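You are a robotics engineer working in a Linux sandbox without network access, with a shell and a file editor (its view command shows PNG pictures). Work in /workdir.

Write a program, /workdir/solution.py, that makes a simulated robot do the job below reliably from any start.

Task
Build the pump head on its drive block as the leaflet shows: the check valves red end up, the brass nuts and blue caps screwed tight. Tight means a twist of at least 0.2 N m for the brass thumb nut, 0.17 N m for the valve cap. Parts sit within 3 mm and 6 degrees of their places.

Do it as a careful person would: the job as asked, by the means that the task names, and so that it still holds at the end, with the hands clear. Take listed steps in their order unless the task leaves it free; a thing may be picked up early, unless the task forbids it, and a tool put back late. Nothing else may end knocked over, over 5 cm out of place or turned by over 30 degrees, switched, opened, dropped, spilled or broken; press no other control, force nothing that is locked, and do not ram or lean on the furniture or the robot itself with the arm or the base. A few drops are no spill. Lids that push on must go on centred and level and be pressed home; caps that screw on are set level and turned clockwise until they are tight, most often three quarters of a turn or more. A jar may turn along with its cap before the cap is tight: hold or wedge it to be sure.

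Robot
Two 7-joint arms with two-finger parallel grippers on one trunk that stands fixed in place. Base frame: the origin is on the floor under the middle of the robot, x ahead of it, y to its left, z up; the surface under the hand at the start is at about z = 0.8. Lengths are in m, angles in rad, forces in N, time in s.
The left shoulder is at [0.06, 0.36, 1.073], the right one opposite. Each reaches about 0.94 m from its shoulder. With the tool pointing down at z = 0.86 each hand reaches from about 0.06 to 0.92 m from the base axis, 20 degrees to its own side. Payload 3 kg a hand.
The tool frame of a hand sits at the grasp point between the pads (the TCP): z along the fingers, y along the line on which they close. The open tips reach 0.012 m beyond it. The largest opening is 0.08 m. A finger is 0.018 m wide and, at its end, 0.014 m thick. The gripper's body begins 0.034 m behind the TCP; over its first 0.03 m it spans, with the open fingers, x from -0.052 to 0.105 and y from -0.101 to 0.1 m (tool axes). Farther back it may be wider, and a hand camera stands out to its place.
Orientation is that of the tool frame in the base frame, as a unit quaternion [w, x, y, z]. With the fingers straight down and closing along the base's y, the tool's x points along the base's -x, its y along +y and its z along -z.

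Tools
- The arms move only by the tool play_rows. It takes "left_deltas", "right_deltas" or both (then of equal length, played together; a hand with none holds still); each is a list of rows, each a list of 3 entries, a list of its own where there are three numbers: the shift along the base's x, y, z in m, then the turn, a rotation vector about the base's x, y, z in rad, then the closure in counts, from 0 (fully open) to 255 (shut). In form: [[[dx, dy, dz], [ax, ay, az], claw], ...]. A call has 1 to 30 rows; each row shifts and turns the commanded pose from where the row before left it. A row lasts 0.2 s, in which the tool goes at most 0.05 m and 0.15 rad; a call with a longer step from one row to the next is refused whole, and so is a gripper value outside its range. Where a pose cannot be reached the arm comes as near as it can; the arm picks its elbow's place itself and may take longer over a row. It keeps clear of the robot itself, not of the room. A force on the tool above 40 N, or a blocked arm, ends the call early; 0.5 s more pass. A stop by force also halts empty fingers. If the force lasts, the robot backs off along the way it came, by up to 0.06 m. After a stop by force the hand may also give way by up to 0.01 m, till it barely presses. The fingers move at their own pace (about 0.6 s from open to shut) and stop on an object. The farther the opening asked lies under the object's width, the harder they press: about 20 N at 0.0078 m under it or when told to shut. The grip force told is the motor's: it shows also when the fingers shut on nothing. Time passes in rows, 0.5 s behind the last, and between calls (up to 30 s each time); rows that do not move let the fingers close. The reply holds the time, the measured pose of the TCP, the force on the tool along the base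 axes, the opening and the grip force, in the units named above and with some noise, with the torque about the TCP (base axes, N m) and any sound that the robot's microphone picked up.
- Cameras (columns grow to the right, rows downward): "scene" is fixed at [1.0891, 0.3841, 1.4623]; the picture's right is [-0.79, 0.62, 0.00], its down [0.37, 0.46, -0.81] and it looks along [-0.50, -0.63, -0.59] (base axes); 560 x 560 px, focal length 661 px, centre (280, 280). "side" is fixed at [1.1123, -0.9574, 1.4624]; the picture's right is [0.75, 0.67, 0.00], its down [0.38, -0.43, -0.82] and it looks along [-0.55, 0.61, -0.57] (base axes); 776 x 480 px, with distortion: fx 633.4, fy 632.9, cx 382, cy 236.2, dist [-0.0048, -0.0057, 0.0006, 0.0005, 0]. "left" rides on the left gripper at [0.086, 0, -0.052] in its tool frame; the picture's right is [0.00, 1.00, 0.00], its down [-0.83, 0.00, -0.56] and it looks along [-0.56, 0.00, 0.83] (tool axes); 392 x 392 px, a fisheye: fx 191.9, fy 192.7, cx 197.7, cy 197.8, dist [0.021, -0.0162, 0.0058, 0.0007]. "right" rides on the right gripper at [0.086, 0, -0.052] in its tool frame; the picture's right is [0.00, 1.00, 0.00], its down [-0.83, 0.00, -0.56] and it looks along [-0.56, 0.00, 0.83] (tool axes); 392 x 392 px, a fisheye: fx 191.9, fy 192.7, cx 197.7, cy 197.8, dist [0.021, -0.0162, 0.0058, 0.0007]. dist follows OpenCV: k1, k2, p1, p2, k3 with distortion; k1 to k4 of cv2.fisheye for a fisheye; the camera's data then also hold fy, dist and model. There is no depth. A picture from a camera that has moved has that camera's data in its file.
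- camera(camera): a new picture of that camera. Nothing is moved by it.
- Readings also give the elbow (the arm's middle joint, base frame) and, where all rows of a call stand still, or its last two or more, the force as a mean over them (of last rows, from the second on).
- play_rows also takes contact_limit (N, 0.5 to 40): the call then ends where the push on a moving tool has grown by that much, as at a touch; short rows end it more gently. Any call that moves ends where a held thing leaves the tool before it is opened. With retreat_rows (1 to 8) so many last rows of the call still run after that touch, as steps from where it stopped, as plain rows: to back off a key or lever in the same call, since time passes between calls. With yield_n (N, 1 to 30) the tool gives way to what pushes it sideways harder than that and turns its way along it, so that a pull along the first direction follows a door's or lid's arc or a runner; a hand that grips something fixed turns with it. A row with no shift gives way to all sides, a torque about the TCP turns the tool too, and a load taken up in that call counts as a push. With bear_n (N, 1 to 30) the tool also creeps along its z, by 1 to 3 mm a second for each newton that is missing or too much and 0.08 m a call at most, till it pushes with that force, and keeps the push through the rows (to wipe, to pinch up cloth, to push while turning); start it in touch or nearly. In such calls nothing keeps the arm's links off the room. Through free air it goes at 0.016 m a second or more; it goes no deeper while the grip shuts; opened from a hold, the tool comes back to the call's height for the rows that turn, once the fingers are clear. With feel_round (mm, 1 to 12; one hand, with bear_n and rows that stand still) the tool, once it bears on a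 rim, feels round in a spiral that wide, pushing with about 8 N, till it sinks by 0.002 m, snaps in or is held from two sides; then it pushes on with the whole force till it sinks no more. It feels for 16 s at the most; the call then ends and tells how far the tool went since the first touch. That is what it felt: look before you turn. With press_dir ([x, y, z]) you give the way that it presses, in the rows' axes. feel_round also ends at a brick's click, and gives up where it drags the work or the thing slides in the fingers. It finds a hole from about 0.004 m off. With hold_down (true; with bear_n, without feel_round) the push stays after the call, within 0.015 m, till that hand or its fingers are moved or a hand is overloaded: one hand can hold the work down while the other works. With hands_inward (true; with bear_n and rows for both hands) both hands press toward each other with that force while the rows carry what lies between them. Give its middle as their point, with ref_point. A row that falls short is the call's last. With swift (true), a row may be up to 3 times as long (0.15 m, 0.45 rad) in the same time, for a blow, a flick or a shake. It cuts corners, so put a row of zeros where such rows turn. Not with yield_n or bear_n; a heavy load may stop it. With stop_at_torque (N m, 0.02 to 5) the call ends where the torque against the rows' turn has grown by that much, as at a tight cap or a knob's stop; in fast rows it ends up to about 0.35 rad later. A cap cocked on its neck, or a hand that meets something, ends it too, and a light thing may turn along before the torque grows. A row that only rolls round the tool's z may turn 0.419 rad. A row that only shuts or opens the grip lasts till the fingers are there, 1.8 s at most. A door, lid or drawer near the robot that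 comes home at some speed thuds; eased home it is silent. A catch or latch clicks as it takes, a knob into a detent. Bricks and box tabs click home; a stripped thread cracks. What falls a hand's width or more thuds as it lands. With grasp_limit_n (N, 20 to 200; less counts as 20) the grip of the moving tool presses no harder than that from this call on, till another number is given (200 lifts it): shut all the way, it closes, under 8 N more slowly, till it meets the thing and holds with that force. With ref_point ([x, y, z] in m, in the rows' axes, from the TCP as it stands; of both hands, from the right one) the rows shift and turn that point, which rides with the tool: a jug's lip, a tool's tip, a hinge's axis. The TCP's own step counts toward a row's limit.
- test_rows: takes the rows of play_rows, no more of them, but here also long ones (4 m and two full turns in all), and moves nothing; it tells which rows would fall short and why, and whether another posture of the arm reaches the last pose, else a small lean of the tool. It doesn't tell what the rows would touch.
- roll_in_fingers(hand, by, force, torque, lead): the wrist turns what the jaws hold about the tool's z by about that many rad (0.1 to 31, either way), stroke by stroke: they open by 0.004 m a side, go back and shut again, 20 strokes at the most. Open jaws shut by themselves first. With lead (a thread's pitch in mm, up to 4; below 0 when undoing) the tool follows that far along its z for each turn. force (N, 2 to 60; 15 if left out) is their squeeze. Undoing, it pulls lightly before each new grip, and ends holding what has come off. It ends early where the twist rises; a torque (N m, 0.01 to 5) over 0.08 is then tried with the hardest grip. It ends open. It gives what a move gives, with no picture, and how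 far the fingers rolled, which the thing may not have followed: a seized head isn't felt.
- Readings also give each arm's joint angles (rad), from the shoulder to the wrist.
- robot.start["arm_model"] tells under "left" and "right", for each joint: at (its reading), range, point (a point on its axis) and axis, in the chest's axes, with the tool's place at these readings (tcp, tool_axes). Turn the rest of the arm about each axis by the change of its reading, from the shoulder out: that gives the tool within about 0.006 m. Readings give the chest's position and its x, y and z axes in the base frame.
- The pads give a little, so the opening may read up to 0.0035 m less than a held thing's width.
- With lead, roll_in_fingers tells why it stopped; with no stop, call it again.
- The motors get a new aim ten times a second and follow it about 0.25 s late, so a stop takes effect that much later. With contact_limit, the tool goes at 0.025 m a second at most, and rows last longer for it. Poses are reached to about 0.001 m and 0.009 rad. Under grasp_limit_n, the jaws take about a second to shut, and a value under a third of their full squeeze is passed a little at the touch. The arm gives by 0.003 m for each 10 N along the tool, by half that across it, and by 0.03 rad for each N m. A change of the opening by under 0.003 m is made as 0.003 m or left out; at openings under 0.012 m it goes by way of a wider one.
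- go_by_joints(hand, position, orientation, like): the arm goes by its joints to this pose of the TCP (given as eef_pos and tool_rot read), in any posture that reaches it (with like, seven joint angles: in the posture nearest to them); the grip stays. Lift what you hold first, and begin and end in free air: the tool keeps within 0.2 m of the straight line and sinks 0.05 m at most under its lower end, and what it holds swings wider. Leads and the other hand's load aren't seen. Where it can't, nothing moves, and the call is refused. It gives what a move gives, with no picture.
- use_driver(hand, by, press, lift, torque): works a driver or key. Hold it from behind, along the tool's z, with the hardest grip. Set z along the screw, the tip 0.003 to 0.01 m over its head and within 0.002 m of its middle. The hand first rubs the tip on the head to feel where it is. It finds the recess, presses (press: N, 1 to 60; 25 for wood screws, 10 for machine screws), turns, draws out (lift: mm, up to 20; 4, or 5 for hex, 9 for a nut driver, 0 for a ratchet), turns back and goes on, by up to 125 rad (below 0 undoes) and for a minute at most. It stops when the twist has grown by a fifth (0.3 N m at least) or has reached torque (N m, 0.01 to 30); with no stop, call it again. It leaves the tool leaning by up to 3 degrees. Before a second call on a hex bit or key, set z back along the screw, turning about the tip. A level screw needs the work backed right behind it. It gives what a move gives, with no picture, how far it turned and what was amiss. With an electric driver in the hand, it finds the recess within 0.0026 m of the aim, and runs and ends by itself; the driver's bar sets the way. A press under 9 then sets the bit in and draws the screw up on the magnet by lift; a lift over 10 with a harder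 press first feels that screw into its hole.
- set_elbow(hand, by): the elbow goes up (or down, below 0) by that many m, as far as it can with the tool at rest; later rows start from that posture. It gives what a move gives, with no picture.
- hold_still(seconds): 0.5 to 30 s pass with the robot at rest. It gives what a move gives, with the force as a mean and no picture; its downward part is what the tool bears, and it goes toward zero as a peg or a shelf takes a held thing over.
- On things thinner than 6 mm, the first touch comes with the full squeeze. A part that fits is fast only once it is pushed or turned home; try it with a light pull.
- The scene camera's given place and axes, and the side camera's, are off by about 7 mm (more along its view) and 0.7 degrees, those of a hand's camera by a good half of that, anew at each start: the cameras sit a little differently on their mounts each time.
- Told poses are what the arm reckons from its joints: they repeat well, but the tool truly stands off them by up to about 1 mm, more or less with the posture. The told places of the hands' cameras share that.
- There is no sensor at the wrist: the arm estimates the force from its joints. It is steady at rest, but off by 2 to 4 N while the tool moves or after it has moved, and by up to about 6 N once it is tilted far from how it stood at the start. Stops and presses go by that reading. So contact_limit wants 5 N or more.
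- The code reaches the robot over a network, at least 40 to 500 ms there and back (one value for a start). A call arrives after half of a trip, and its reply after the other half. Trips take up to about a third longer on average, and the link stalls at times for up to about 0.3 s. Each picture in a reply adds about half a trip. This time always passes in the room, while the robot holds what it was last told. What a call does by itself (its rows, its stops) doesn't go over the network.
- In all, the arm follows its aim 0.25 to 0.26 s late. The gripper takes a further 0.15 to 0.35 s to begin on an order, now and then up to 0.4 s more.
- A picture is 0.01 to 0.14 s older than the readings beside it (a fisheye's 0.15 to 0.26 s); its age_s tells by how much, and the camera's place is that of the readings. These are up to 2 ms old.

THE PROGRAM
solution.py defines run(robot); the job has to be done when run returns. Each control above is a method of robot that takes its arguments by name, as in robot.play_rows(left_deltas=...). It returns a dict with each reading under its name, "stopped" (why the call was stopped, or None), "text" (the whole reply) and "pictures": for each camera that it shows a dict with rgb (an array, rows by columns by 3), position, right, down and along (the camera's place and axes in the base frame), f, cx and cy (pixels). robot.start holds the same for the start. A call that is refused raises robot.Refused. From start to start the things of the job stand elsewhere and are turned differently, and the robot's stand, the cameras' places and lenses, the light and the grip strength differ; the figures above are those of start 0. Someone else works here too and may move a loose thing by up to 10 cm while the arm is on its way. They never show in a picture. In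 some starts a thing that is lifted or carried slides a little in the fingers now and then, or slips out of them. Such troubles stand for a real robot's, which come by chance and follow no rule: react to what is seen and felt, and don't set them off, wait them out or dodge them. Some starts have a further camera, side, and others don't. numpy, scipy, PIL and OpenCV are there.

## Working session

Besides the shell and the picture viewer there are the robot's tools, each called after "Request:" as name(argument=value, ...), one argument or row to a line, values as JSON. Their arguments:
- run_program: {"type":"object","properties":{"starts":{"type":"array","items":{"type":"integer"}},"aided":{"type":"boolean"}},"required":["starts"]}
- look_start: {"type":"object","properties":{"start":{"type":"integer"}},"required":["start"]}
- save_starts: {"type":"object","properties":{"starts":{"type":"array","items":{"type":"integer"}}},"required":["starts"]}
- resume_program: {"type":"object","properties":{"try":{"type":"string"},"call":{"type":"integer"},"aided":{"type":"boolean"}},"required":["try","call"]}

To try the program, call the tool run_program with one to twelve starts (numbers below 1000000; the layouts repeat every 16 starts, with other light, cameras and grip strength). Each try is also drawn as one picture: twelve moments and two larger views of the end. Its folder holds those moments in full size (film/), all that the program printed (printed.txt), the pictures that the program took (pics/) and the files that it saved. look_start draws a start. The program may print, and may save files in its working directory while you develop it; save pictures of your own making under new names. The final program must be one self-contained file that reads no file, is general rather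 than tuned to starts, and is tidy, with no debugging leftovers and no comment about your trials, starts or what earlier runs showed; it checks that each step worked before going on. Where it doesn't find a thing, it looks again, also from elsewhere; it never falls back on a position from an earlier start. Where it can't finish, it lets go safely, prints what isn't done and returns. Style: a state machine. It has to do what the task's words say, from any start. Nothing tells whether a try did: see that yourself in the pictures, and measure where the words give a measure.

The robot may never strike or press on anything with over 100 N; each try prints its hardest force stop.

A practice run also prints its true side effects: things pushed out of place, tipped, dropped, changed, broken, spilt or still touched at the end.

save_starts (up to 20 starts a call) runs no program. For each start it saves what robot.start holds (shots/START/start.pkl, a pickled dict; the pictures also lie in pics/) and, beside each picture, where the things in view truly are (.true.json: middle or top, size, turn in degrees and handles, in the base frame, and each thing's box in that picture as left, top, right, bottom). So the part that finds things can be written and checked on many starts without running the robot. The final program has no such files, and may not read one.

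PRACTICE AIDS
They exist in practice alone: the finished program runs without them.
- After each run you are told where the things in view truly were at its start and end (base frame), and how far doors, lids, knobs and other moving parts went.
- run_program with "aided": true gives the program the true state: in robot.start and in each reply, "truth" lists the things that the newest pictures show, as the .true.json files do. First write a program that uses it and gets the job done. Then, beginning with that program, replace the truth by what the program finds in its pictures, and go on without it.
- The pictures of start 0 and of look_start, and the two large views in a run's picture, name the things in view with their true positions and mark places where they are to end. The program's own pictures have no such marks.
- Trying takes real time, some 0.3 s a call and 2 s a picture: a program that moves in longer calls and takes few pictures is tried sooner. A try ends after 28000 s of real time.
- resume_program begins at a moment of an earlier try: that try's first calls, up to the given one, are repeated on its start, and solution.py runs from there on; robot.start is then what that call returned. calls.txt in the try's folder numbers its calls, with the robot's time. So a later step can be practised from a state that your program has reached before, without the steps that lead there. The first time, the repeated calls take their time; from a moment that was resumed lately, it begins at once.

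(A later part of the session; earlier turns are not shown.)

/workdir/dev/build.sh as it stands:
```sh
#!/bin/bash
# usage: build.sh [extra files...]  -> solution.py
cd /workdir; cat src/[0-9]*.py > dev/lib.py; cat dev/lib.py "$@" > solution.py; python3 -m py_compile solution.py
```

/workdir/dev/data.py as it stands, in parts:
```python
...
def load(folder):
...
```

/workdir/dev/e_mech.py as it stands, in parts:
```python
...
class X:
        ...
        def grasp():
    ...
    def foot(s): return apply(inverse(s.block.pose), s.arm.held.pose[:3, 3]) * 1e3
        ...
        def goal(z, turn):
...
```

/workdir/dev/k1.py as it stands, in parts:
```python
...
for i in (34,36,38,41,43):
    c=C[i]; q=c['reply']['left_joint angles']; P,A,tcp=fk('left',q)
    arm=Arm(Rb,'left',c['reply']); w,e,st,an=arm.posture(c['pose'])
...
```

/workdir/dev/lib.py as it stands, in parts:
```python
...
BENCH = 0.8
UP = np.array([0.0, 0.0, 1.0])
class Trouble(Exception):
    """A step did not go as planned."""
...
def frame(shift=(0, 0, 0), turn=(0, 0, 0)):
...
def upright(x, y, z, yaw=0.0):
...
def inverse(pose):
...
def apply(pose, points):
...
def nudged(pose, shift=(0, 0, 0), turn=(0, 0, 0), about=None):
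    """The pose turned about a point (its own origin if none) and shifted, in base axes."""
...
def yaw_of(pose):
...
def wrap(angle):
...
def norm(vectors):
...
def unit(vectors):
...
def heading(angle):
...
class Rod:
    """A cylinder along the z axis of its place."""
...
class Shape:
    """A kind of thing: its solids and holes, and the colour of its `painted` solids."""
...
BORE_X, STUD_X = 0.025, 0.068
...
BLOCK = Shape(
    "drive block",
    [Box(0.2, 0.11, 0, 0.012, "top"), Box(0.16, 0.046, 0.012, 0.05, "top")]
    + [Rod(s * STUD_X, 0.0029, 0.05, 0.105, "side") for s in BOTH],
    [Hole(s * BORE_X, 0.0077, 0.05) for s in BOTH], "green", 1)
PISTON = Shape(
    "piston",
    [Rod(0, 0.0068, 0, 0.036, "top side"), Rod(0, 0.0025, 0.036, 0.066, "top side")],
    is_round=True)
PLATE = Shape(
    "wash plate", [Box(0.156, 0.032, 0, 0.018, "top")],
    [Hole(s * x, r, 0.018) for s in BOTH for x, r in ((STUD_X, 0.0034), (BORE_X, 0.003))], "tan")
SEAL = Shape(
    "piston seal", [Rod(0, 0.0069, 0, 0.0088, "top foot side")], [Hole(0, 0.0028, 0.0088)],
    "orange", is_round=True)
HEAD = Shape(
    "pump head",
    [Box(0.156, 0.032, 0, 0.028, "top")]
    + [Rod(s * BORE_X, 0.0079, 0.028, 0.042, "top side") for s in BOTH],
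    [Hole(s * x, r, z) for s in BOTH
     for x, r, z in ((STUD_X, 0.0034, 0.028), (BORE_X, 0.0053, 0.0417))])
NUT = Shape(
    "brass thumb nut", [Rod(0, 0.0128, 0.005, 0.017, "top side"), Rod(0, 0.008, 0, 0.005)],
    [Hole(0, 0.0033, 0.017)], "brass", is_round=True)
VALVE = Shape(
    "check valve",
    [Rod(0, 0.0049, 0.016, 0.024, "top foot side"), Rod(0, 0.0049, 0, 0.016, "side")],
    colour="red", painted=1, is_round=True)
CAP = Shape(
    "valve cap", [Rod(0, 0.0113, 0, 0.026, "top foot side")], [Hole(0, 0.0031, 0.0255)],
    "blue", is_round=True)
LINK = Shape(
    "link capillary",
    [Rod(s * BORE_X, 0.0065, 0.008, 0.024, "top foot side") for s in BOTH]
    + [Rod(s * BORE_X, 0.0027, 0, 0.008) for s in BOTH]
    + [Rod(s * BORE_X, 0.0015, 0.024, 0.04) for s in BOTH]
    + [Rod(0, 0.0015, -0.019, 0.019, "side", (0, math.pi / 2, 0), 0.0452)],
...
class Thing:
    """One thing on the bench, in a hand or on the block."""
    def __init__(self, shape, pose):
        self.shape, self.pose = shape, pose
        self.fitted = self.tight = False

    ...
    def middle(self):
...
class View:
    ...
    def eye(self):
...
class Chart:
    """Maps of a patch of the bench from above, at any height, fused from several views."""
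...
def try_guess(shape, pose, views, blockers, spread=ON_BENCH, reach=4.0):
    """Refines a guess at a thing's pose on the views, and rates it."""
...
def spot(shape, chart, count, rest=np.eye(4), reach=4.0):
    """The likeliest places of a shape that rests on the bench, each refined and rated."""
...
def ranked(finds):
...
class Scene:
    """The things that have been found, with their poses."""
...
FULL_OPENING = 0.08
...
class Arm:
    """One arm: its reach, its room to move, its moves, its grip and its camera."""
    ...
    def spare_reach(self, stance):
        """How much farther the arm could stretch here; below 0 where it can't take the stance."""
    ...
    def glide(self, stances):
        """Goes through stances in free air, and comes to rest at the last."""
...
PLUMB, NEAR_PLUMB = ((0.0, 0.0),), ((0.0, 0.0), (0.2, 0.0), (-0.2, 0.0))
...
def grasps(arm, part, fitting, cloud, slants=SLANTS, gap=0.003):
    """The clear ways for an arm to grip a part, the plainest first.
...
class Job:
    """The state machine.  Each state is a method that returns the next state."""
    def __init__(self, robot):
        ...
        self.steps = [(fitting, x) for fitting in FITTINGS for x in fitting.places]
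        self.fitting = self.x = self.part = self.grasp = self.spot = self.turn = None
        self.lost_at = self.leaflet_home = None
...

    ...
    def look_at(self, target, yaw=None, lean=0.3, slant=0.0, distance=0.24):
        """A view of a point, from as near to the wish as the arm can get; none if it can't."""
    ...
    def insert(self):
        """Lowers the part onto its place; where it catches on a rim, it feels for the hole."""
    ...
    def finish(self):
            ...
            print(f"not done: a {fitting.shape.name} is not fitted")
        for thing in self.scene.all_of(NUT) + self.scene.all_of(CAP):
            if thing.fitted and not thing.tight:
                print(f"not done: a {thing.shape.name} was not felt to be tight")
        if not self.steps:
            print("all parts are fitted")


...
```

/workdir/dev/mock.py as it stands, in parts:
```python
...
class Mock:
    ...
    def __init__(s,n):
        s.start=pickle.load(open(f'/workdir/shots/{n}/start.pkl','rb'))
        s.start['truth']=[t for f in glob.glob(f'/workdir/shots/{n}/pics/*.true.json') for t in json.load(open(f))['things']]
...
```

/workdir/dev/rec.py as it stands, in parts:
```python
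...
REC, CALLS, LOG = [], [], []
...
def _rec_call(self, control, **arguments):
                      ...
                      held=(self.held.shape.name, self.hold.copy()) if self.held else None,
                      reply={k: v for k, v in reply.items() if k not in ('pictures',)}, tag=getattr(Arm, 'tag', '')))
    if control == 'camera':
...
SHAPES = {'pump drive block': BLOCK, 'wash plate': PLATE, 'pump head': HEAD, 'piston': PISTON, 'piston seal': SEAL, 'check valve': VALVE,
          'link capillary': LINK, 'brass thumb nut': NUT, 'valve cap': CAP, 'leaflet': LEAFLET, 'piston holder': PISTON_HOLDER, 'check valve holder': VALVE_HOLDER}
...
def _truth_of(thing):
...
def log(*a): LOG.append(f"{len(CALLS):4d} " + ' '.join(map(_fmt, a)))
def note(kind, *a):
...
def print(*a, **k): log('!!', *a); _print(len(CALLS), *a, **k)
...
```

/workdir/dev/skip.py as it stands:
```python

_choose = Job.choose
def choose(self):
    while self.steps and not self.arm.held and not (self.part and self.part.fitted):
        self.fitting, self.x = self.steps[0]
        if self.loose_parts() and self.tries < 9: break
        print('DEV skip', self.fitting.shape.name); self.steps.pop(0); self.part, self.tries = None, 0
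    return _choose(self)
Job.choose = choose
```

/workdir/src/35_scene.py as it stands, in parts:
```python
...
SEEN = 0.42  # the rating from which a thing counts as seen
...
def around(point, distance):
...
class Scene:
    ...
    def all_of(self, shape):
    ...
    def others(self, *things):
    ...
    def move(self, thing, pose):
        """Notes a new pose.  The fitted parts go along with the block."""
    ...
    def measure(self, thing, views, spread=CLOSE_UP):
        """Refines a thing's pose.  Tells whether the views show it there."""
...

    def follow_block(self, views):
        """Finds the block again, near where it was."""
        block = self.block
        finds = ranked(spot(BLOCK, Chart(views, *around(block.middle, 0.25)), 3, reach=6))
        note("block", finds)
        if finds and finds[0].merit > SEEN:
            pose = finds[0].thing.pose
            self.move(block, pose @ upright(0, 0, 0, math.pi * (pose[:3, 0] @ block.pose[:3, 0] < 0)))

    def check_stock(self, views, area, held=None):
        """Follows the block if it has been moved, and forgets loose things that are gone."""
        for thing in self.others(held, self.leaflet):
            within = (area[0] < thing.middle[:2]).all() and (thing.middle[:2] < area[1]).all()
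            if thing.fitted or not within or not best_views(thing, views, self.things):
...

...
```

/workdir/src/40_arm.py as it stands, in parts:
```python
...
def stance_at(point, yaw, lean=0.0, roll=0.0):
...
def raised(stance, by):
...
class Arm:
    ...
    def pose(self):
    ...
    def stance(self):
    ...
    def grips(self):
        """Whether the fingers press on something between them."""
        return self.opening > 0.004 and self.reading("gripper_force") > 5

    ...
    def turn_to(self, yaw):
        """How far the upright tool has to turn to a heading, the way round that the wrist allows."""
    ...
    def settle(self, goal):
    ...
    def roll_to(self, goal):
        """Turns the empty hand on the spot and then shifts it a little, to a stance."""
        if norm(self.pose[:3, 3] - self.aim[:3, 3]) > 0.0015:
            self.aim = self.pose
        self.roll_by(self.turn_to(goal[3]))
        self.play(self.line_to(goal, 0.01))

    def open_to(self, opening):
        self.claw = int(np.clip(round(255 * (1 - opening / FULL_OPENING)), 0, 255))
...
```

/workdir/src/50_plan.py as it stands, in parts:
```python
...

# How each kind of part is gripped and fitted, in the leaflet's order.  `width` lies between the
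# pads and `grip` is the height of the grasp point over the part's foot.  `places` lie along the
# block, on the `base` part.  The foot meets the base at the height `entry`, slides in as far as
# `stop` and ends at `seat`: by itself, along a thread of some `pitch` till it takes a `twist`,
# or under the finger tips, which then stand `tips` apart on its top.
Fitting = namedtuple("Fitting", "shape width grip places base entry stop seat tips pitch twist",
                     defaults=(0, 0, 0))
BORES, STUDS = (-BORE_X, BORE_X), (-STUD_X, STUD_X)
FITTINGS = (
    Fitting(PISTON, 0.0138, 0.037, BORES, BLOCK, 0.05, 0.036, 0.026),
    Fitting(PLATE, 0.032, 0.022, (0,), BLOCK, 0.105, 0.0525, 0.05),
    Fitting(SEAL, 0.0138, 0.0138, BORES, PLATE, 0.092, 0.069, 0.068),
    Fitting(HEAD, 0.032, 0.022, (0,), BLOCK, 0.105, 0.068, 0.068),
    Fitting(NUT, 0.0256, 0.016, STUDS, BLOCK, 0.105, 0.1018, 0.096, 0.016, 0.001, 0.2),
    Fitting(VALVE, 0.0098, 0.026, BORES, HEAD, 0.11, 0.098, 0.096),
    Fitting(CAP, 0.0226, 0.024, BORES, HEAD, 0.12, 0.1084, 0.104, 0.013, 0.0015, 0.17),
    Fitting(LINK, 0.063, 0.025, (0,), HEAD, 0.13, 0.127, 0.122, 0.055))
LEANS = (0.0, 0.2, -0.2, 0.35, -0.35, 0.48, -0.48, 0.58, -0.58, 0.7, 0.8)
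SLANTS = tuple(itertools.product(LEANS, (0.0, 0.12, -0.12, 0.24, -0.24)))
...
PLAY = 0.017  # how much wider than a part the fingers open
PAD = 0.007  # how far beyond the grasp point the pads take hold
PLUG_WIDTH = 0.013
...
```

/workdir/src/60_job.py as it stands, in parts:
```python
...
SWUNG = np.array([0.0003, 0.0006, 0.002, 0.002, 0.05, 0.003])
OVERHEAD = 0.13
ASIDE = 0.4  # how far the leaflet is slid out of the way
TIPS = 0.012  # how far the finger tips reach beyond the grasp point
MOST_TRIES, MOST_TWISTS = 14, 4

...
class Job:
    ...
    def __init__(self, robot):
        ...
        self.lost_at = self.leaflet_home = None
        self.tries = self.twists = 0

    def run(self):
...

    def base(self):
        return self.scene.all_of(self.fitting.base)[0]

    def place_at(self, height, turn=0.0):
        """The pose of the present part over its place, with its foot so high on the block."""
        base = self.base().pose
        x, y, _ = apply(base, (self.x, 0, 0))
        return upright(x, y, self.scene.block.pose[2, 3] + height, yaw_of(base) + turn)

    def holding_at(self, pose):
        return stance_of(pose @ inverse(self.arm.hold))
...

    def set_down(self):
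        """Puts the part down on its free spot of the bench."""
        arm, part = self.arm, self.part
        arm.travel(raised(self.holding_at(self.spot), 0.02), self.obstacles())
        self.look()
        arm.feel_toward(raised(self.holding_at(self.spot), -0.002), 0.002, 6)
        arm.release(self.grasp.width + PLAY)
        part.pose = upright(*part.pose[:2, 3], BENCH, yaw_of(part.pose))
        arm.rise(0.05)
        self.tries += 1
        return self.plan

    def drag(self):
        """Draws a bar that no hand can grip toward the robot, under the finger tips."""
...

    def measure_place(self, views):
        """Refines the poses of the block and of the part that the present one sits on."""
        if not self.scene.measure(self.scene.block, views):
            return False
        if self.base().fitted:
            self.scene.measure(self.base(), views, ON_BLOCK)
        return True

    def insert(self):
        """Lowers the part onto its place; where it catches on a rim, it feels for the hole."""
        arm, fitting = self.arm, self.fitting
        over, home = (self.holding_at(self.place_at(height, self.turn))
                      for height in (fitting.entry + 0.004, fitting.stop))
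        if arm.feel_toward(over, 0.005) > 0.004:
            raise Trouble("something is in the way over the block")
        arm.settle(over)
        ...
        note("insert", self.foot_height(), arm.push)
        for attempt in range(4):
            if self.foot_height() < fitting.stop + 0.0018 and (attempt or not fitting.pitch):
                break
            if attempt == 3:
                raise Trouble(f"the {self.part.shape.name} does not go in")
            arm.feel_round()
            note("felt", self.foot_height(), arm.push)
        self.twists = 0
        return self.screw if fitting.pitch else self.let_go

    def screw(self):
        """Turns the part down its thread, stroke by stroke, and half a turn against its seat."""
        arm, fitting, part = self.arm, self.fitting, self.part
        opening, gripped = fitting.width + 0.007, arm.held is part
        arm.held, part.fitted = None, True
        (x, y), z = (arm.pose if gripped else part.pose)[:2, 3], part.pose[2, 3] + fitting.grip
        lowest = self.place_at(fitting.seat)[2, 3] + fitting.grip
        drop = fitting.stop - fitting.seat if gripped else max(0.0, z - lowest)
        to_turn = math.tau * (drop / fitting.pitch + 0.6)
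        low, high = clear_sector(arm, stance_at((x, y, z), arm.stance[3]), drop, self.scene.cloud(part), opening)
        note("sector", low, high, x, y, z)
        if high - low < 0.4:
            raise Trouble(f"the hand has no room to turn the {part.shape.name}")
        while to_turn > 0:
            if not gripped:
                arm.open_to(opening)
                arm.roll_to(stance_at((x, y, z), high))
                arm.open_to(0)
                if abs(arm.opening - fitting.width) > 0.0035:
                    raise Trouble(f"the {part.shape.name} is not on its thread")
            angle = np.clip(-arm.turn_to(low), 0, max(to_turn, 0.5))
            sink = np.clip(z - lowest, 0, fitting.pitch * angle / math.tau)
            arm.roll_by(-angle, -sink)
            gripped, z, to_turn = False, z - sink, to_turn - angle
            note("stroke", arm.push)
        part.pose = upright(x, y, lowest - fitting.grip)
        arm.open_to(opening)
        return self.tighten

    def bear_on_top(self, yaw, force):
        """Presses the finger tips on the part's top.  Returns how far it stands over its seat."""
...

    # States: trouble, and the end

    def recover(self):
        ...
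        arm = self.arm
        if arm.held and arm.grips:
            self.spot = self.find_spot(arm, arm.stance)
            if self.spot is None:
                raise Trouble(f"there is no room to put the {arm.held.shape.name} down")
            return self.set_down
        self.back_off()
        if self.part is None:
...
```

```bash
cd /workdir; mkdir -p old/v25 && cp src/*.py old/v25/; python3 - <<'E'
import re
def sub(path, old, new):
    s=open(path).read(); assert s.count(old)==1,(path,s.count(old),old[:60]); open(path,'w').write(s.replace(old,new))
def between(path, start, end, new):
    s=open(path).read(); a=s.index(start); b=s.index(end,a); open(path,'w').write(s[:a]+new+s[b:])

# 1 roll_to
sub('src/40_arm.py','''        if norm(self.pose[:3, 3] - self.aim[:3, 3]) > 0.0015:
            self.aim = self.pose
        self.roll_by(self.turn_to(goal[3]))
        self.play''','''        self.roll_by(self.turn_to(goal[3]))
        if norm(self.pose[:3, 3] - self.aim[:3, 3]) > 0.0012:
            self.aim = self.pose
        self.play''')
sub('src/40_arm.py','self.opening > 0.004 and','self.opening > 0.002 and')

# fittings
between('src/50_plan.py','# How each kind of part','LEANS =','''# How each kind of part is gripped and fitted, in the leaflet's order.  `width` lies between the
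# pads and `grip` is the height of the grasp point over the part's foot.  The finger tips can
# press on it at the height `top`, standing `tips` apart.  `places` lie along the block, on the
# `base` part.  The foot meets the base at the height `entry`, slides in as far as `stop` and
# ends at `seat`; a threaded part gets there along its `pitch`, and has to take a `twist`.
Fitting = namedtuple("Fitting", "shape width grip top tips places base entry stop seat pitch twist",
                     defaults=(0, 0))
BORES, STUDS = (-BORE_X, BORE_X), (-STUD_X, STUD_X)
FITTINGS = (
    Fitting(PISTON, 0.0138, 0.037, 0.066, 0.0, BORES, BLOCK, 0.05, 0.036, 0.026),
    Fitting(PLATE, 0.032, 0.022, 0.018, 0.013, (0,), BLOCK, 0.105, 0.0525, 0.05),
    Fitting(SEAL, 0.0138, 0.0138, 0.0088, 0.008, BORES, PLATE, 0.092, 0.069, 0.068),
    Fitting(HEAD, 0.032, 0.022, 0.028, 0.013, (0,), BLOCK, 0.105, 0.068, 0.068),
    Fitting(NUT, 0.0256, 0.016, 0.017, 0.016, STUDS, BLOCK, 0.105, 0.1018, 0.096, 0.001, 0.2),
    Fitting(VALVE, 0.0098, 0.026, 0.024, 0.0, BORES, HEAD, 0.11, 0.098, 0.096),
    Fitting(CAP, 0.0226, 0.024, 0.026, 0.013, BORES, HEAD, 0.12, 0.1084, 0.104, 0.0015, 0.17),
    Fitting(LINK, 0.063, 0.025, 0.024, 0.055, (0,), HEAD, 0.13, 0.127, 0.122))
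''')

J='src/60_job.py'
sub(J,'MOST_TRIES, MOST_TWISTS = 14, 4','MOST_TRIES, MOST_ROUNDS = 14, 6')
sub(J,'''        self.tries = self.twists = 0
''','''        self.offset = np.zeros(3)
        self.gaps = []
        self.tries = 0
''')
between(J,'    def base(self):','    def holding_at','''    def place_at(self, height, turn=0.0):
        """The pose of the present part over its place, with its foot so high on the block."""
        return nudged(self.scene.block.pose @ upright(self.x, 0, height, turn), self.offset)

''')
between(J,'    def measure_place(self, views):','    def insert','''    def measure_place(self, views):
        """Refines the block's pose, and finds where the part's base lies within its play."""
        if not self.scene.measure(self.scene.block, views):
            return False
        base, self.offset = self.scene.all_of(self.fitting.base)[0], np.zeros(3)
        if base.fitted:
            merit, found = try_guess(base.shape, base.pose, views, self.scene.others(base), ON_BLOCK)
            place = self.place_at(self.fitting.seat)[:3, 3]
            shift = (apply(found.pose @ inverse(base.pose), place) - place) * [1, 1, 0]
            note("offset", merit, shift)
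            if merit > SEEN:
                self.offset = unit(shift) * min(norm(shift), BASE_PLAY)
        return True

''')
sub(J,'OVERHEAD = 0.13\n','BASE_PLAY = 0.0005\nOVERHEAD = 0.13\n')
between(J,'        for attempt in range(4):\n            if self.foot_height()','    # States: trouble, and the end','''        for attempt in range(4):
            if self.foot_height() < fitting.stop + (0.0007 if fitting.pitch and not attempt else 0.0018):
                self.gaps = []
                return self.let_go
            arm.feel_round()
            note("felt", self.foot_height(), arm.push)
        raise Trouble(f"the {self.part.shape.name} does not go in")

    def let_go(self):
        """Leaves the part on its place; a threaded one gets a first turn, so that it takes hold."""
        arm, fitting, part = self.arm, self.fitting, self.part
        if fitting.pitch:
            low, _ = self.sector(arm.stance, 0.0)
            arm.roll_by(np.clip(arm.turn_to(low), -1.2, 0))
        arm.release(fitting.width + (TURNING_PLAY if fitting.pitch else 0.009))
        part.pose, part.fitted = self.place_at(fitting.stop, self.turn), True
        if fitting.pitch:
            return self.screw
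        return self.push_home if part.shape is LINK else self.inspect

    def sector(self, stance, sink):
        cloud = self.scene.cloud(self.part)
        return clear_sector(self.arm, stance, sink, cloud, self.fitting.width + TURNING_PLAY)

    def screw(self):
        """Turns the part down its thread, stroke by stroke, and on against its seat."""
        arm, fitting, part = self.arm, self.fitting, self.part
        seated = self.place_at(fitting.seat + fitting.grip)[2, 3]
        centre = apply(part.pose, fitting.grip * UP)
        to_turn = math.tau * (max(0.0, centre[2] - seated) / fitting.pitch + 0.7)
        low, high = self.sector(stance_at(centre, arm.stance[3]), centre[2] - seated)
        note("sector", low, high, centre)
        if high - low < 0.4:
            raise Trouble(f"the hand has no room to turn the {part.shape.name}")
        while to_turn > 0:
            arm.open_to(fitting.width + TURNING_PLAY)
            arm.roll_to(stance_at(centre, high))
            arm.open_to(0)
            if abs(arm.opening - fitting.width) > 0.0035:
                raise Trouble(f"the {part.shape.name} is not on its thread")
            before, angle = arm.pose[:2, 3], min(high - low, max(to_turn, 0.5))
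            sink = np.clip(centre[2] - seated, 0, fitting.pitch * angle / math.tau)
            arm.roll_by(-angle, -sink)
            # A grip beside the axis draws the hand round it: the axis lies halfway.
            centre = np.append((centre[:2] + before + arm.pose[:2, 3]) / 3, centre[2] - sink)
            to_turn -= angle
            note("stroke", arm.push, centre)
        part.pose = frame(centre - fitting.grip * UP)
        arm.open_to(fitting.width + TURNING_PLAY)
        return self.tighten

    def bear_on_top(self, yaw, force):
        """Presses the finger tips on the part's top, and notes how far it stands over its seat."""
        arm, fitting, part = self.arm, self.fitting, self.part
        seated = self.place_at(fitting.seat + fitting.top + TIPS)[2, 3]
        over = stance_at((*part.pose[:2, 3], seated + fitting.stop - fitting.seat + 0.002), yaw)
        arm.rise(max(0.0, over[2] - arm.stance[2]))
        arm.roll_to(raised(over, arm.stance[2] - over[2]))
        arm.open_to(fitting.tips)
        arm.settle(over)
        arm.press(force)
        self.gaps.append(arm.pose[2, 3] - seated)
        part.pose[2, 3] = self.place_at(fitting.seat + max(0.0, self.gaps[-1]))[2, 3]

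    def tighten(self):
        """Twists the part under the finger tips, which pass on more than the pads do.

        It is tight when it takes the twist, and a whole round has brought it no lower.
        """
        arm, fitting = self.arm, self.fitting
        low, high = self.sector(arm.stance, 0.0)
        self.bear_on_top(high, 26)
        end = max(low, high - 1.4)
        felt = arm.roll_by(arm.turn_to(end), step=0.07, stop_at_torque=fitting.twist + 0.03)
        note("twist", self.gaps[-1], arm.push, felt)
        if felt:
            arm.press(26)
            arm.roll_by(arm.turn_to(end), step=0.07)
        note("twisted", arm.push)
        arm.rise(0.02)
        earlier, latest = [math.inf, *self.gaps][-2:]
        self.part.tight = felt and latest < 0.0015 and earlier - latest < 0.0003
        return self.inspect if self.part.tight or len(self.gaps) % 3 == 0 else self.screw

    def push_home(self):
        """Presses the part onto its seat."""
        yaw = self.arm.stance[3]
        if not self.part.shape.is_round:
            along = yaw_of(self.part.pose) + (math.pi / 2 if self.part.shape is LINK else 0)
            yaw += wrap(2 * (along - yaw)) / 2
        self.bear_on_top(yaw, 30)
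        note("push", self.gaps[-1], self.arm.push)
        return self.inspect

    def inspect(self):
        """Checks by sight that the part sits at its place."""
        self.use(self.builder)
        arm, fitting, part = self.arm, self.fitting, self.part
        arm.rise(0.03)
        arm.open_wide(self.obstacles())
        over = self.place_at(fitting.seat + fitting.grip + 0.05)[:3, 3]
        views = self.views_about(stance_at(over, arm.stance[3]))
        if not self.measure_place(views):
            return self.lose(self.scene.block)
        seat = self.place_at(fitting.seat, self.turn)
        merit, found = ranked(
            try_guess(part.shape, nudged(seat, by * UP), views, self.scene.others(part), SEATED, 5.0)
            for by in np.linspace(0, max(fitting.stop - fitting.seat, 0.004), 3))[0]
        *aside, proud = (found.pose - seat)[:3, 3]
        note("seated", merit, (found.pose - seat)[:3, 3], views)
        if merit < SEEN or norm(aside) > 0.003:
            part.fitted = False
            return self.lose(part)
        part.pose = nudged(seat, proud * UP)
        if (proud > 0.002 or fitting.pitch and not part.tight) and len(self.gaps) < MOST_ROUNDS:
            return self.screw if fitting.pitch else self.push_home
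        if proud > 0.003:
            raise Trouble(f"the {part.shape.name} does not go down to its seat")
        part.pose = self.scene.block.pose @ upright(self.x, 0, fitting.seat, self.turn)
        self.steps.pop(0)
        self.part, self.tries = None, 0
        return self.choose

''')
sub('src/50_plan.py','PAD = 0.007','TURNING_PLAY = 0.007\nPAD = 0.007')

# 7 follow_block
between('src/35_scene.py','    def follow_block','    def check_stock','''    def follow_block(self, views):
        """Finds the block again, near where it was."""
        block, before = self.block, self.block.pose
        finds = ranked(spot(BLOCK, Chart(views, *around(block.middle, 0.25)), 3, reach=6))
        note("block", finds)
        for _, found in finds:
            turned = found.pose[:3, 0] @ before[:3, 0] < 0
            self.move(block, found.pose @ upright(0, 0, 0, math.pi * turned))
            if self.measure(block, views):
                return
        self.move(block, before)

''')

# 6 wrong width
between(J,'    def set_down(self):','    def drag','''    def set_down(self):
        """Puts the part down on its free spot of the bench, feeling for the touch."""
        arm, part = self.arm, self.part
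        over = raised(self.holding_at(self.spot), 0.02)
        arm.travel(over, self.obstacles())
        arm.feel_toward(over_bench(arm, raised(over, -0.1), arm.opening), 0.002, 6)
        arm.release(arm.opening + PLAY)
        part.pose = upright(*part.pose[:2, 3], BENCH, yaw_of(part.pose))
        arm.rise(0.05)
        self.tries += 1
        return self.plan

''')
sub(J,'''        if arm.held and arm.grips:
            self.spot = self.find_spot''','''        if arm.held and arm.grips:
            if abs(arm.opening - self.grasp.width) > 0.0035:
                # It may hang by its very top.
                top = apply(arm.hold, arm.held.shape.height * UP)
                arm.hold = nudged(arm.hold, arm.hold[:3, 2] * ((PAD * UP - top) @ arm.hold[:3, 2]))
            self.spot = self.find_spot''')
E
grep -n "twists\|self.base()" src/*.py
```

```text
(no output)
```

```bash
cd /workdir; grep -h -A9 "PUSH_HOME" runs/02[345]_start*/log.txt | cut -c1-150; grep -h "seated" runs/025_start*/log.txt | cut -c1-150
```

```text
 964 PUSH_HOME t1490 link capillary@[ 0.6174 -0.2788  0.922 ]/-86.3 
 976   push 0.0011 12.9000 <true [ 0.6 -0.2 -0.4] z0.922 yaw93 tilt1>
 978   push 0.9590 20.3000 <true [ 0.6 -0.2 -0.4] z0.922 yaw93 tilt0>
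 980   push 0.9589 28.4000 <true [ 0.6 -0.2 -0.4] z0.922 yaw93 tilt0>
 982   push 0.9589 33.7000 <true [ 1.6 -0.2 -0.4] z0.922 yaw93 tilt0>
 983 INSPECT t1509 link capillary@[ 0.6174 -0.2788  0.922 ]/-86.3 
 990   measure drive block [ 0.  -0.1 -0.2] merit 0.68 [#262 #263 #264] <true [ 0.9  0.1 -0.3] z0.8 yaw93 tilt0>
 990   measure pump head [-0.   0.4  0.4] merit 0.72 [#262 #263 #264] <true [ 0.6 -0.5 -0.4] z0.868 yaw93 tilt0>
 990   seated 0.7628 [-0.     -0.0003  0.0002] [#262 #263 #264] <true [ 0.6 -0.2 -0.4] z0.922 yaw93 tilt0>
 990 FINISH t1517  
--
 972 PUSH_HOME t1624 link capillary@[ 0.673  -0.3022  0.922 ]/-91.9 
 981   push 0.0012 13.1000 <true [ 1.   0.2 -0.4] z0.922 yaw-92 tilt0>
 983   push 0.9591 20.2000 <true [ 1.   0.2 -0.4] z0.922 yaw-92 tilt0>
 985   push 0.9590 27.6000 <true [ 1.   0.2 -0.4] z0.922 yaw-92 tilt0>
 987   push 0.9590 33.1000 <true [ 1.   0.2 -0.4] z0.922 yaw-92 tilt0>
 988 INSPECT t1641 link capillary@[ 0.673  -0.3022  0.922 ]/-91.9 
 995   measure drive block [-0.3  0.1  0. ] merit 0.69 [#209 #210 #211] <true [ 0.5 -0.3 -0.5] z0.8 yaw88 tilt0>
 995   measure pump head [0.1 0.1 0.2] merit 0.72 [#209 #210 #211] <true [-0.  -1.1 -0.2] z0.868 yaw88 tilt0>
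 995   seated 0.7667 [-0.0001 -0.0001 -0.    ] [#209 #210 #211] <true [ 0.1  0.  -0.4] z0.922 yaw-92 tilt0>
 995 RETURN_LEAFLET t1649  
--
 878 PUSH_HOME t1341 link capillary@[ 0.7266 -0.2494  0.922 ]/14.1 
 888   push 0.0010 14.7000 <true [ 0.4  0.4 -0.3] z0.922 yaw14 tilt0>
 891   push 0.9590 20.8000 <true [ 0.4  0.4 -0.3] z0.922 yaw14 tilt0>
 893   push 0.9589 27.7000 <true [ 0.4  0.4 -0.3] z0.922 yaw14 tilt0>
 895   push 0.9589 32.8000 <true [ 0.4  0.4 -0.3] z0.922 yaw14 tilt0>
 896 INSPECT t1358 link capillary@[ 0.7266 -0.2494  0.922 ]/14.1 
 903   measure drive block [ 0.3  0.  -0.5] merit 0.72 [#201 #202 #203] <true [ 0.2  0.1 -0. ] z0.8 yaw-165 tilt0>
 903   measure pump head [0.  0.  0.2] merit 0.72 [#201 #202 #203] <true [ 0.1  0.3 -0.2] z0.868 yaw14 tilt0>
 903   seated 0.7472 [-0.0008 -0.0002 -0.    ] [#201 #202 #203] <true [-0.8  0.4 -0.3] z0.922 yaw14 tilt0>
 903 RETURN_LEAFLET t1365  
 120   seated 0.7190 [ 0.0001  0.0001 -0.0004] [#45 #46 #47] <true [ 0.3 -0.3 -0. ] z0.826 yaw61 tilt0>
 158   seated 0.6830 [-0.0001 -0.0004 -0.0003] [#57 #58 #59] <true [ 0.6 -0.1 -0. ] z0.826 yaw60 tilt0>
 193   seated 0.8085 [-0.0004 -0.0002  0.0012] [#69 #70 #71] <true [ 0.  -0.2 -0. ] z0.85 yaw94 tilt0>
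 231   seated 0.7262 [ 0.0008 -0.0004  0.0008] [#81 #82 #83] <true [ 1.1 -0.7  0.6] z0.868 yaw117 tilt0>
 265   seated 0.7087 [ 0.0004 -0.0001  0.001 ] [#93 #94 #95] <true [ 0.8 -0.5  0.6] z0.868 yaw-100 tilt0>
 302   seated 0.7234 [0.0003 0.     0.0007] [#105 #106 #107] <true [ 1.1  0.9 -0. ] z0.868 yaw94 tilt0>
 423   seated 0.7995 [ 0.0002  0.0003 -0.0002] [#117 #118 #119] <true [ 0.4  0.5 -0.7] z0.896 yaw3 tilt0>
 472   seated 0.7157 [0.     0.0003 0.0058] [#134 #135 #136] <true [1.1 0.5 2.6] z0.902 yaw-70 tilt0>
 693   seated 0.7418 [-0.0004 -0.0002  0.0009] [#214 #215 #216] <true [ 1.2 -0.3 -0. ] z0.896 yaw163 tilt0>
 732   seated 0.7853 [ 0.0002 -0.0007  0.0003] [#226 #227 #228] <true [ 1.3 -0.3 -0. ] z0.896 yaw-153 tilt0>
 825   seated 0.7880 [0.     0.0009 0.0001] [#238 #239 #240] <true [ 0.9  0.3 -0.1] z0.904 yaw-34 tilt0>
 934   seated 0.7877 [-0.0001  0.0006  0.0003] [#250 #251 #252] <true [ 0.2 -0.5 -0.2] z0.904 yaw179 tilt0>
 990   seated 0.7628 [-0.     -0.0003  0.0002] [#262 #263 #264] <true [ 0.6 -0.2 -0.4] z0.922 yaw93 tilt0>
 154   seated 0.7141 [ 0.     -0.0001 -0.0002] [#55 #56 #57] <true [ 0.8 -0.7 -0. ] z0.826 yaw74 tilt0>
 243   seated 0.8088 [ 0.0001 -0.0002  0.0007] [#81 #82 #83] <true [ 0.3 -0.9 -0. ] z0.85 yaw89 tilt0>
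 277   seated 0.7382 [-0.0002 -0.0003  0.0006] [#93 #94 #95] <true [ 0.8 -0.5  0.6] z0.868 yaw180 tilt0>
 311   seated 0.8027 [-0.0005 -0.0016  0.0005] [#105 #106 #107] <true [-0.2 -1.6  0.6] z0.868 yaw16 tilt0>
 349   seated 0.7545 [0.0001 0.0002 0.0005] [#117 #118 #119] <true [ 0.5  0.2 -0. ] z0.868 yaw89 tilt0>
 471   seated 0.8126 [ 0.0002  0.0002 -0.0002] [#129 #130 #131] <true [ 0.  -0.1 -0.9] z0.896 yaw103 tilt0>
 595   seated 0.7952 [0.0003 0.0007 0.0006] [#141 #142 #143] <true [-0.2  0.5 -0.9] z0.897 yaw61 tilt0>
 630   seated 0.7758 [-0.0001 -0.0004  0.0002] [#153 #154 #155] <true [ 0.1  0.  -0. ] z0.896 yaw-171 tilt0>
 666   seated 0.7380 [-0.0003  0.0004  0.0006] [#165 #166 #167] <true [-0.  -0.2 -0. ] z0.896 yaw135 tilt0>
 760   seated 0.7954 [ 0.0002 -0.0005 -0.0002] [#177 #178 #179] <true [-0.8  0.  -0.4] z0.904 yaw-136 tilt0>
 875   seated 0.7865 [ 0.0002 -0.0003  0.0014] [#194 #195 #196] <true [-1.1 -2.  -2. ] z0.905 yaw-122 tilt0>
 943   seated 0.7916 [ 0.0002 -0.0002 -0.0002] [#197 #198 #199] <true [-0.4 -1.4 -0.4] z0.904 yaw-162 tilt0>
 995   seated 0.7667 [-0.0001 -0.0001 -0.    ] [#209 #210 #211] <true [ 0.1  0.  -0.4] z0.922 yaw-92 tilt0>
 120   seated 0.6685 [ 0.0003  0.0002 -0.0013] [#45 #46 #47] <true [0.5 0.3 0. ] z0.826 yaw72 tilt0>
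 155   seated 0.6516 [-0.0001  0.0002 -0.0008] [#57 #58 #59] <true [-0.2 -0.3  0. ] z0.826 yaw71 tilt0>
 193   seated 0.8012 [-0.0012 -0.      0.0009] [#69 #70 #71] <true [-0.3 -0.1  0. ] z0.85 yaw-166 tilt0>
 229   seated 0.6957 [ 0.0006 -0.0004  0.0004] [#81 #82 #83] <true [1.4 0.1 0.6] z0.868 yaw-80 tilt0>
 264   seated 0.6899 [ 0.0009 -0.0004  0.0003] [#93 #94 #95] <true [ 1.6 -0.3  0.6] z0.868 yaw20 tilt0>
 302   seated 0.6810 [-0.0003  0.      0.0004] [#105 #106 #107] <true [-0.2  0.6  0. ] z0.868 yaw14 tilt0>
 423   seated 0.7788 [-0.      0.0004 -0.0004] [#117 #118 #119] <true [-0.   0.4 -0.8] z0.896 yaw-171 tilt0>
 546   seated 0.7608 [ 0.0007  0.0002 -0.0003] [#129 #130 #131] <true [-0.  -0.2 -0.8] z0.896 yaw101 tilt0>
 582   seated 0.7503 [-0.     -0.0002  0.0004] [#141 #142 #143] <true [ 0.4 -0.2  0. ] z0.896 yaw28 tilt0>
 664   seated 0.7488 [-0.0004 -0.0002  0.0006] [#165 #166 #167] <true [0.7 0.3 0. ] z0.896 yaw144 tilt0>
 754   seated 0.7885 [-0.0007 -0.     -0.0001] [#177 #178 #179] <true [-0.7 -0.6 -0.4] z0.904 yaw-73 tilt0>
 849   seated 0.7912 [-0.0001  0.0002  0.    ] [#189 #190 #191] <true [ 0.1  0.6 -0.3] z0.904 yaw-11 tilt0>
 903   seated 0.7472 [-0.0008 -0.0002 -0.    ] [#201 #202 #203] <true [-0.8  0.4 -0.3] z0.922 yaw14 tilt0>
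 122   seated 0.6935 [-0.0001  0.0003 -0.0001] [#45 #46 #47] <true [-0.  -1.4 -0. ] z0.826 yaw77 tilt0>
```

```bash
cd /workdir; cat > dev/ed.py <<'E'
def sub(path, old, new):
    s=open(path).read(); assert s.count(old)==1,(path,s.count(old),old[:60]); open(path,'w').write(s.replace(old,new))
def between(path, start, end, new):
    s=open(path).read(); a=s.index(start); b=s.index(end,a) if end else len(s); open(path,'w').write(s[:a]+new+s[b:])
H,SH,VW,FI,SC,AR,PL,J=['/workdir/src/'+n+'.py' for n in '00_head 10_shapes 20_view 30_find 35_scene 40_arm 50_plan 60_job'.split()]
E
python3 - <<'E'
import sys; sys.path.insert(0,'dev'); from ed import *
sub(PL,'0.063, 0.025, 0.024, 0.055','0.063, 0.025, 0.0248, 0.055')
sub(SH,'self.fitted = self.tight = False','self.fitted = self.fast = False')
between(J,'    def let_go(self):','    # States: trouble, and the end','''    def let_go(self):
        """Leaves the part on its place; a threaded one gets a first turn, so that it takes hold."""
        arm, fitting, part = self.arm, self.fitting, self.part
        if fitting.pitch:
            low, _ = self.sector(arm.stance, 0.0)
            arm.roll_by(np.clip(arm.turn_to(low), -1.2, 0))
        arm.release(fitting.width + 0.009)
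        part.pose, part.fitted = self.place_at(fitting.stop, self.turn), True
        part.fast = not fitting.pitch and part.shape is not LINK
        return self.inspect

    def inspect(self):
        """Checks by sight how the part sits at its place, and whether it has to go further down."""
        self.use(self.builder)
        arm, fitting, part = self.arm, self.fitting, self.part
        arm.rise(0.03)
        arm.open_wide(self.obstacles())
        over = self.place_at(fitting.seat + fitting.grip + 0.05)[:3, 3]
        views = self.views_about(stance_at(over, arm.stance[3]))
        if not self.measure_place(views):
            return self.lose(self.scene.block)
        seat = self.place_at(fitting.seat, self.turn)
        merit, found = ranked(
            try_guess(part.shape, nudged(seat, by * UP), views, self.scene.others(part), SEATED, 5.0)
            for by in np.linspace(0, max(fitting.stop - fitting.seat, 0.004), 3))[0]
        *aside, proud = (found.pose - seat)[:3, 3]
        note("seated", merit, (found.pose - seat)[:3, 3], views)
        if merit < SEEN or norm(aside) > 0.003:
            part.fitted = False
            return self.lose(part)
        if (proud > 0.002 or not part.fast) and len(self.gaps) < MOST_ROUNDS:
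            part.pose = nudged(seat, proud * UP)
            return self.screw if fitting.pitch else self.push_home
        if proud > 0.003:
            raise Trouble(f"the {part.shape.name} does not go down to its seat")
        part.pose = nudged(seat, -self.offset)
        self.steps.pop(0)
        self.part, self.tries = None, 0
        return self.choose

    def sector(self, stance, sink):
        cloud = self.scene.cloud(self.part)
        return clear_sector(self.arm, stance, sink, cloud, self.fitting.width + TURNING_PLAY)

    def screw(self):
        """Turns the part down its thread, stroke by stroke, and on against its seat."""
        arm, fitting, part = self.arm, self.fitting, self.part
        seated = self.place_at(fitting.seat + fitting.grip)[:3, 3]
        proud = max(0.0, self.foot_height() - fitting.seat)
        to_turn = math.tau * (proud / fitting.pitch + 0.7)
        low, high = self.sector(stance_at(seated + proud * UP, arm.stance[3]), proud)
        note("sector", low, high, seated, proud)
        if high - low < 0.4:
            raise Trouble(f"the hand has no room to turn the {part.shape.name}")
        while to_turn > 0:
            arm.open_to(fitting.width + TURNING_PLAY)
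            arm.roll_to(stance_at(seated + proud * UP, high))
            arm.open_to(0)
            if abs(arm.opening - fitting.width) > 0.0035:
                raise Trouble(f"the {part.shape.name} is not on its thread")
            angle = min(high - low, max(to_turn, 0.5))
            sink = min(proud, fitting.pitch * angle / math.tau)
            arm.roll_by(-angle, -sink)
            proud, to_turn = proud - sink, to_turn - angle
            note("stroke", arm.push)
        arm.open_to(fitting.width + TURNING_PLAY)
        return self.tighten

    def bear_on_top(self, yaw, force):
        """Presses the finger tips on the part's top, and notes the gap that is left to its seat."""
        arm, fitting = self.arm, self.fitting
        seated = self.place_at(fitting.seat + fitting.top + TIPS)[:3, 3]
        over = stance_at(seated + (fitting.stop - fitting.seat + 0.003) * UP, yaw)
        arm.rise(max(0.0, over[2] - arm.stance[2]))
        arm.roll_to(raised(over, arm.stance[2] - over[2]))
        arm.open_to(fitting.tips)
        arm.settle(over)
        arm.press(force)
        self.gaps.append(arm.pose[2, 3] - seated[2])
        self.part.pose = self.place_at(fitting.seat + self.gaps[-1], self.turn)

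    def tighten(self):
        """Twists the part under the finger tips, which pass on more than the pads do.

        It is tight when it takes the twist, and a whole round has brought it no lower.
        """
        arm, fitting = self.arm, self.fitting
        low, high = self.sector(arm.stance, 0.0)
        self.bear_on_top(high, 26)
        end = max(low, high - 1.4)
        felt = arm.roll_by(arm.turn_to(end), step=0.07, stop_at_torque=fitting.twist + 0.03)
        note("twist", self.gaps[-1], arm.push, felt)
        if felt:
            arm.press(26)
            arm.roll_by(arm.turn_to(end), step=0.07)
        note("twisted", arm.push)
        arm.rise(0.02)
        earlier, latest = [math.inf, *self.gaps][-2:]
        self.part.fast = felt and latest < 0.0015 and earlier - latest < 0.0003
        return self.inspect if self.part.fast or len(self.gaps) % 3 == 0 else self.screw

    def push_home(self):
        """Presses the part onto its seat."""
        self.bear_on_top(self.arm.stance[3], 32)
        note("push", self.gaps[-1], self.arm.push)
        self.part.fast = self.gaps[-1] < 0.0015
        return self.inspect

''')
sub(J,'''        for thing in self.scene.all_of(NUT) + self.scene.all_of(CAP):
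            if thing.fitted and not thing.tight:
                print(f"not done: a {thing.shape.name} was not felt to be tight")
''','''        for thing in self.scene.things:
            if thing.fitted and not thing.fast:
                print(f"not done: a {thing.shape.name} was not felt to be fast")
''')
E
grep -n "tight\b" src/*.py; dev/build.sh dev/rec.py dev/skip.py; export OMP_NUM_THREADS=1; timeout 500 python3 dev/blind.py 0 2 7 12 15
```

```text
src/60_job.py:535:        It is tight when it takes the twist, and a whole round has brought it no lower.
0 calls 805 sim 1034 cpu 8.5 pics 239 setdowns 0 sectors [3.0, 3.0, 3.0, 3.0, 3.0, 3.0, 3.0, 3.0]
     805 all parts are fitted
2 calls 877 sim 1170 cpu 10.0 pics 259 setdowns 0 sectors [3.0, 3.0, 3.0, 3.0, 3.0, 3.0, 3.0, 3.0]
     877 all parts are fitted
7 calls 864 sim 1149 cpu 10.0 pics 253 setdowns 1 sectors [3.0, 3.0, 3.0, 3.0, 3.0, 3.0, 3.0, 3.0]
     864 all parts are fitted
12 calls 941 sim 1243 cpu 12.5 pics 276 setdowns 5 sectors [3.0, 3.0, 3.0, 3.0, 3.0, 3.0, 3.0, 3.0]
     941 all parts are fitted
15 calls 926 sim 1274 cpu 12.5 pics 269 setdowns 4 sectors [3.0, 3.0, 3.0, 3.0, 3.0, 3.0, 3.0, 3.0]
     926 all parts are fitted
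```

```bash
cd /workdir; python3 - <<'E'
import sys; sys.path.insert(0,'dev'); from ed import *
sub(J,'''        arm.release(fitting.width + 0.009)
        part.pose, part.fitted''','''        arm.release(fitting.width + 0.009)
        self.facing = arm.stance[3]
        part.pose, part.fitted''')
sub(J,'views = self.views_about(stance_at(over, arm.stance[3]))','views = self.views_about(stance_at(over, self.facing))')
sub(J,'self.spot = self.turn = None','self.spot = self.turn = self.facing = None')
import pickle
for n in range(16):
    s=pickle.load(open(f'shots/{n}/start.pkl','rb')); print(n,s['left_joint angles'][:3],s['right_joint angles'][:3], list(s['pictures']))
E
cat > dev/dropdata.py <<'E'

DATA_KEYS = KEYS
def _key(robot): return np.array(list(robot.start['left_joint angles'][:3]) + list(robot.start['right_joint angles'][:3]))
_run2 = run
def run(robot):
    if min(norm(_key(robot) - k) for k in DATA_KEYS) < 0.01:
        rng = np.random.default_rng(int(abs(_key(robot).sum()) * 1e4))
        def drop(self):
            arm, part = self.arm, self.part
            by = rng.uniform(0.03, 0.09)
            shift = unit((self.scene.block.middle - part.middle) * [1, 1, 0]) * rng.uniform(0, 0.04) * (rng.random() < 0.5)
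            goal = raised(arm.stance, by); goal[:3] += shift
            if arm.spare_reach(goal) > 0.002: arm.glide([raised(arm.stance, by * k / 3) for k in (1, 2, 3)] + between(raised(arm.stance, by), goal))
            arm.release(FULL_OPENING)
            centre = np.append(part.middle[:2], BENCH)
            self.scene.things.remove(part)
            Arm.tag = 'dropped'
            views = self.look_at(centre, distance=0.2)
            for angle in np.arange(4) * math.pi / 2: views += self.look_at(centre + 0.08 * heading(angle), distance=0.2)
            log('DROPPED', part, views, _truth_of(part))
            import pickle
            pickle.dump(dict(views=[v.index for v in views], centre=centre, name=part.shape.name,
                             things=[(t.shape.name, t.pose) for t in self.scene.things]), open(f'drop{len(self.steps):02d}.pkl', 'wb'))
            T = [t for t in CALLS[-1]['reply'].get('truth') or [] if SHAPES.get(t['name']) is part.shape
                 and all(norm(np.subtract(t['centre'], o.middle)) > 0.008 for o in self.scene.all_of(part.shape))]
            for t in T:
                r = 0.03 if part.shape in (PISTON, LINK) else 0.07 if part.shape in (PLATE, HEAD) else 0.012
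                self.scene.things.append(Thing(Shape('junk', [Rod(0, r, 0, 0.015)]), upright(*t['centre'][:2], t['centre'][2] - 0.005)))
            self.steps.pop(0); self.part, self.tries = None, 0
            return self.choose
        Job.carry = Job.set_down = drop
        Job.direct_grasp = lambda self, part, cloud, slants, gap: next((g for a in self.arms for g in grasps(a, part, self.fitting, cloud, NEAR_PLUMB, gap)), None)
        Job.find_spot = lambda self, arm, start: np.eye(4)
        Job.drag = Job.move_leaflet = lambda self: (setattr(self, 'tries', 10), self.choose)[1]
        Scene.missing_ = Scene.missing
    _run2(robot)
E
python3 - <<'E'
import pickle
K=[]
for n in (3,8,10,14):
    s=pickle.load(open(f'/workdir/shots/{n}/start.pkl','rb')); K.append(list(s['left_joint angles'][:3])+list(s['right_joint angles'][:3]))
open('/workdir/dev/keys.py','w').write(f'\nKEYS = {K}\n')
E
dev/build.sh dev/rec.py dev/skip.py dev/keys.py dev/dropdata.py; export OMP_NUM_THREADS=1; timeout 500 python3 dev/blind.py 3 8 10 14 1; tail -5 /tmp/mock/log3.txt
```

```text
0 [0.29, 0.216, 0.07] [-0.154, -0.478, -0.007] ['scene', 'right', 'left', 'side']
1 [0.452, -0.108, 0.082] [0.017, -0.051, 0.031] ['scene', 'right', 'left', 'side']
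2 [0.552, -0.045, 0.115] [-0.059, -0.426, -0.002] ['scene', 'right', 'left', 'side']
3 [0.19, 0.222, 0.091] [0.099, -0.175, 0.082] ['scene', 'right', 'left', 'side']
4 [0.34, 0.206, 0.093] [0.017, -0.654, 0.051] ['scene', 'right', 'left', 'side']
5 [0.159, 0.035, 0.099] [0.175, -0.393, 0.122] ['scene', 'right', 'left', 'side']
6 [0.079, -0.401, 0.126] [0.171, 0.073, 0.087] ['scene', 'right', 'left', 'side']
7 [0.286, -0.148, 0.084] [0.082, -0.391, 0.082] ['scene', 'right', 'left', 'side']
8 [0.264, -0.19, 0.096] [0.147, -0.468, 0.117] ['scene', 'right', 'left', 'side']
9 [0.29, -0.028, 0.089] [0.028, -0.093, 0.037] ['scene', 'right', 'left', 'side']
10 [0.361, -0.096, 0.093] [0.007, -0.269, -0.009] ['scene', 'right', 'left', 'side']
11 [0.194, 0.237, 0.098] [-0.058, -0.129, 0.016] ['scene', 'right', 'left', 'side']
12 [0.241, 0.183, 0.086] [0.021, -0.15, -0.005] ['scene', 'right', 'left', 'side']
13 [0.168, -0.208, 0.105] [0.169, -0.049, 0.084] ['scene', 'right', 'left', 'side']
14 [0.562, -0.084, 0.086] [-0.005, -0.346, -0.002] ['scene', 'right', 'left', 'side']
15 [0.723, -0.461, 0.108] [0.021, -0.272, -0.003] ['scene', 'right', 'left', 'side']
3 calls 439 sim 617 cpu 8.4 pics 177 setdowns 0 sectors []
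     199 DEV skip wash plate
     225 DEV skip piston seal
     439 all parts are fitted
8 calls 491 sim 624 cpu 4.8 pics 198 setdowns 0 sectors []
     491 all parts are fitted
10 calls 495 sim 675 cpu 4.9 pics 198 setdowns 0 sectors []
     495 all parts are fitted
14 calls 496 sim 676 cpu 6.8 pics 198 setdowns 0 sectors []
     496 all parts are fitted
1 calls 476 sim 673 cpu 8.1 pics 188 setdowns 0 sectors []
     260 DEV skip piston seal
     476 all parts are fitted
 410 APPROACH t577 link capillary@[0.672 0.141 0.8  ]/5.0 left [0.647 0.139 0.825 2.705 0.    0.   ] spot None
 417 PICK t589 link capillary@[0.672 0.141 0.8  ]/5.0 
 437 DROPPED link capillary@[0.6709 0.1216 0.8658]/5.0 [#172 #173 #174 #175 #176] <true [  1.1  19.4 -66.2] z0.8 yaw5 tilt0>
 437 FINISH t611  
 439 !! all parts are fitted
```

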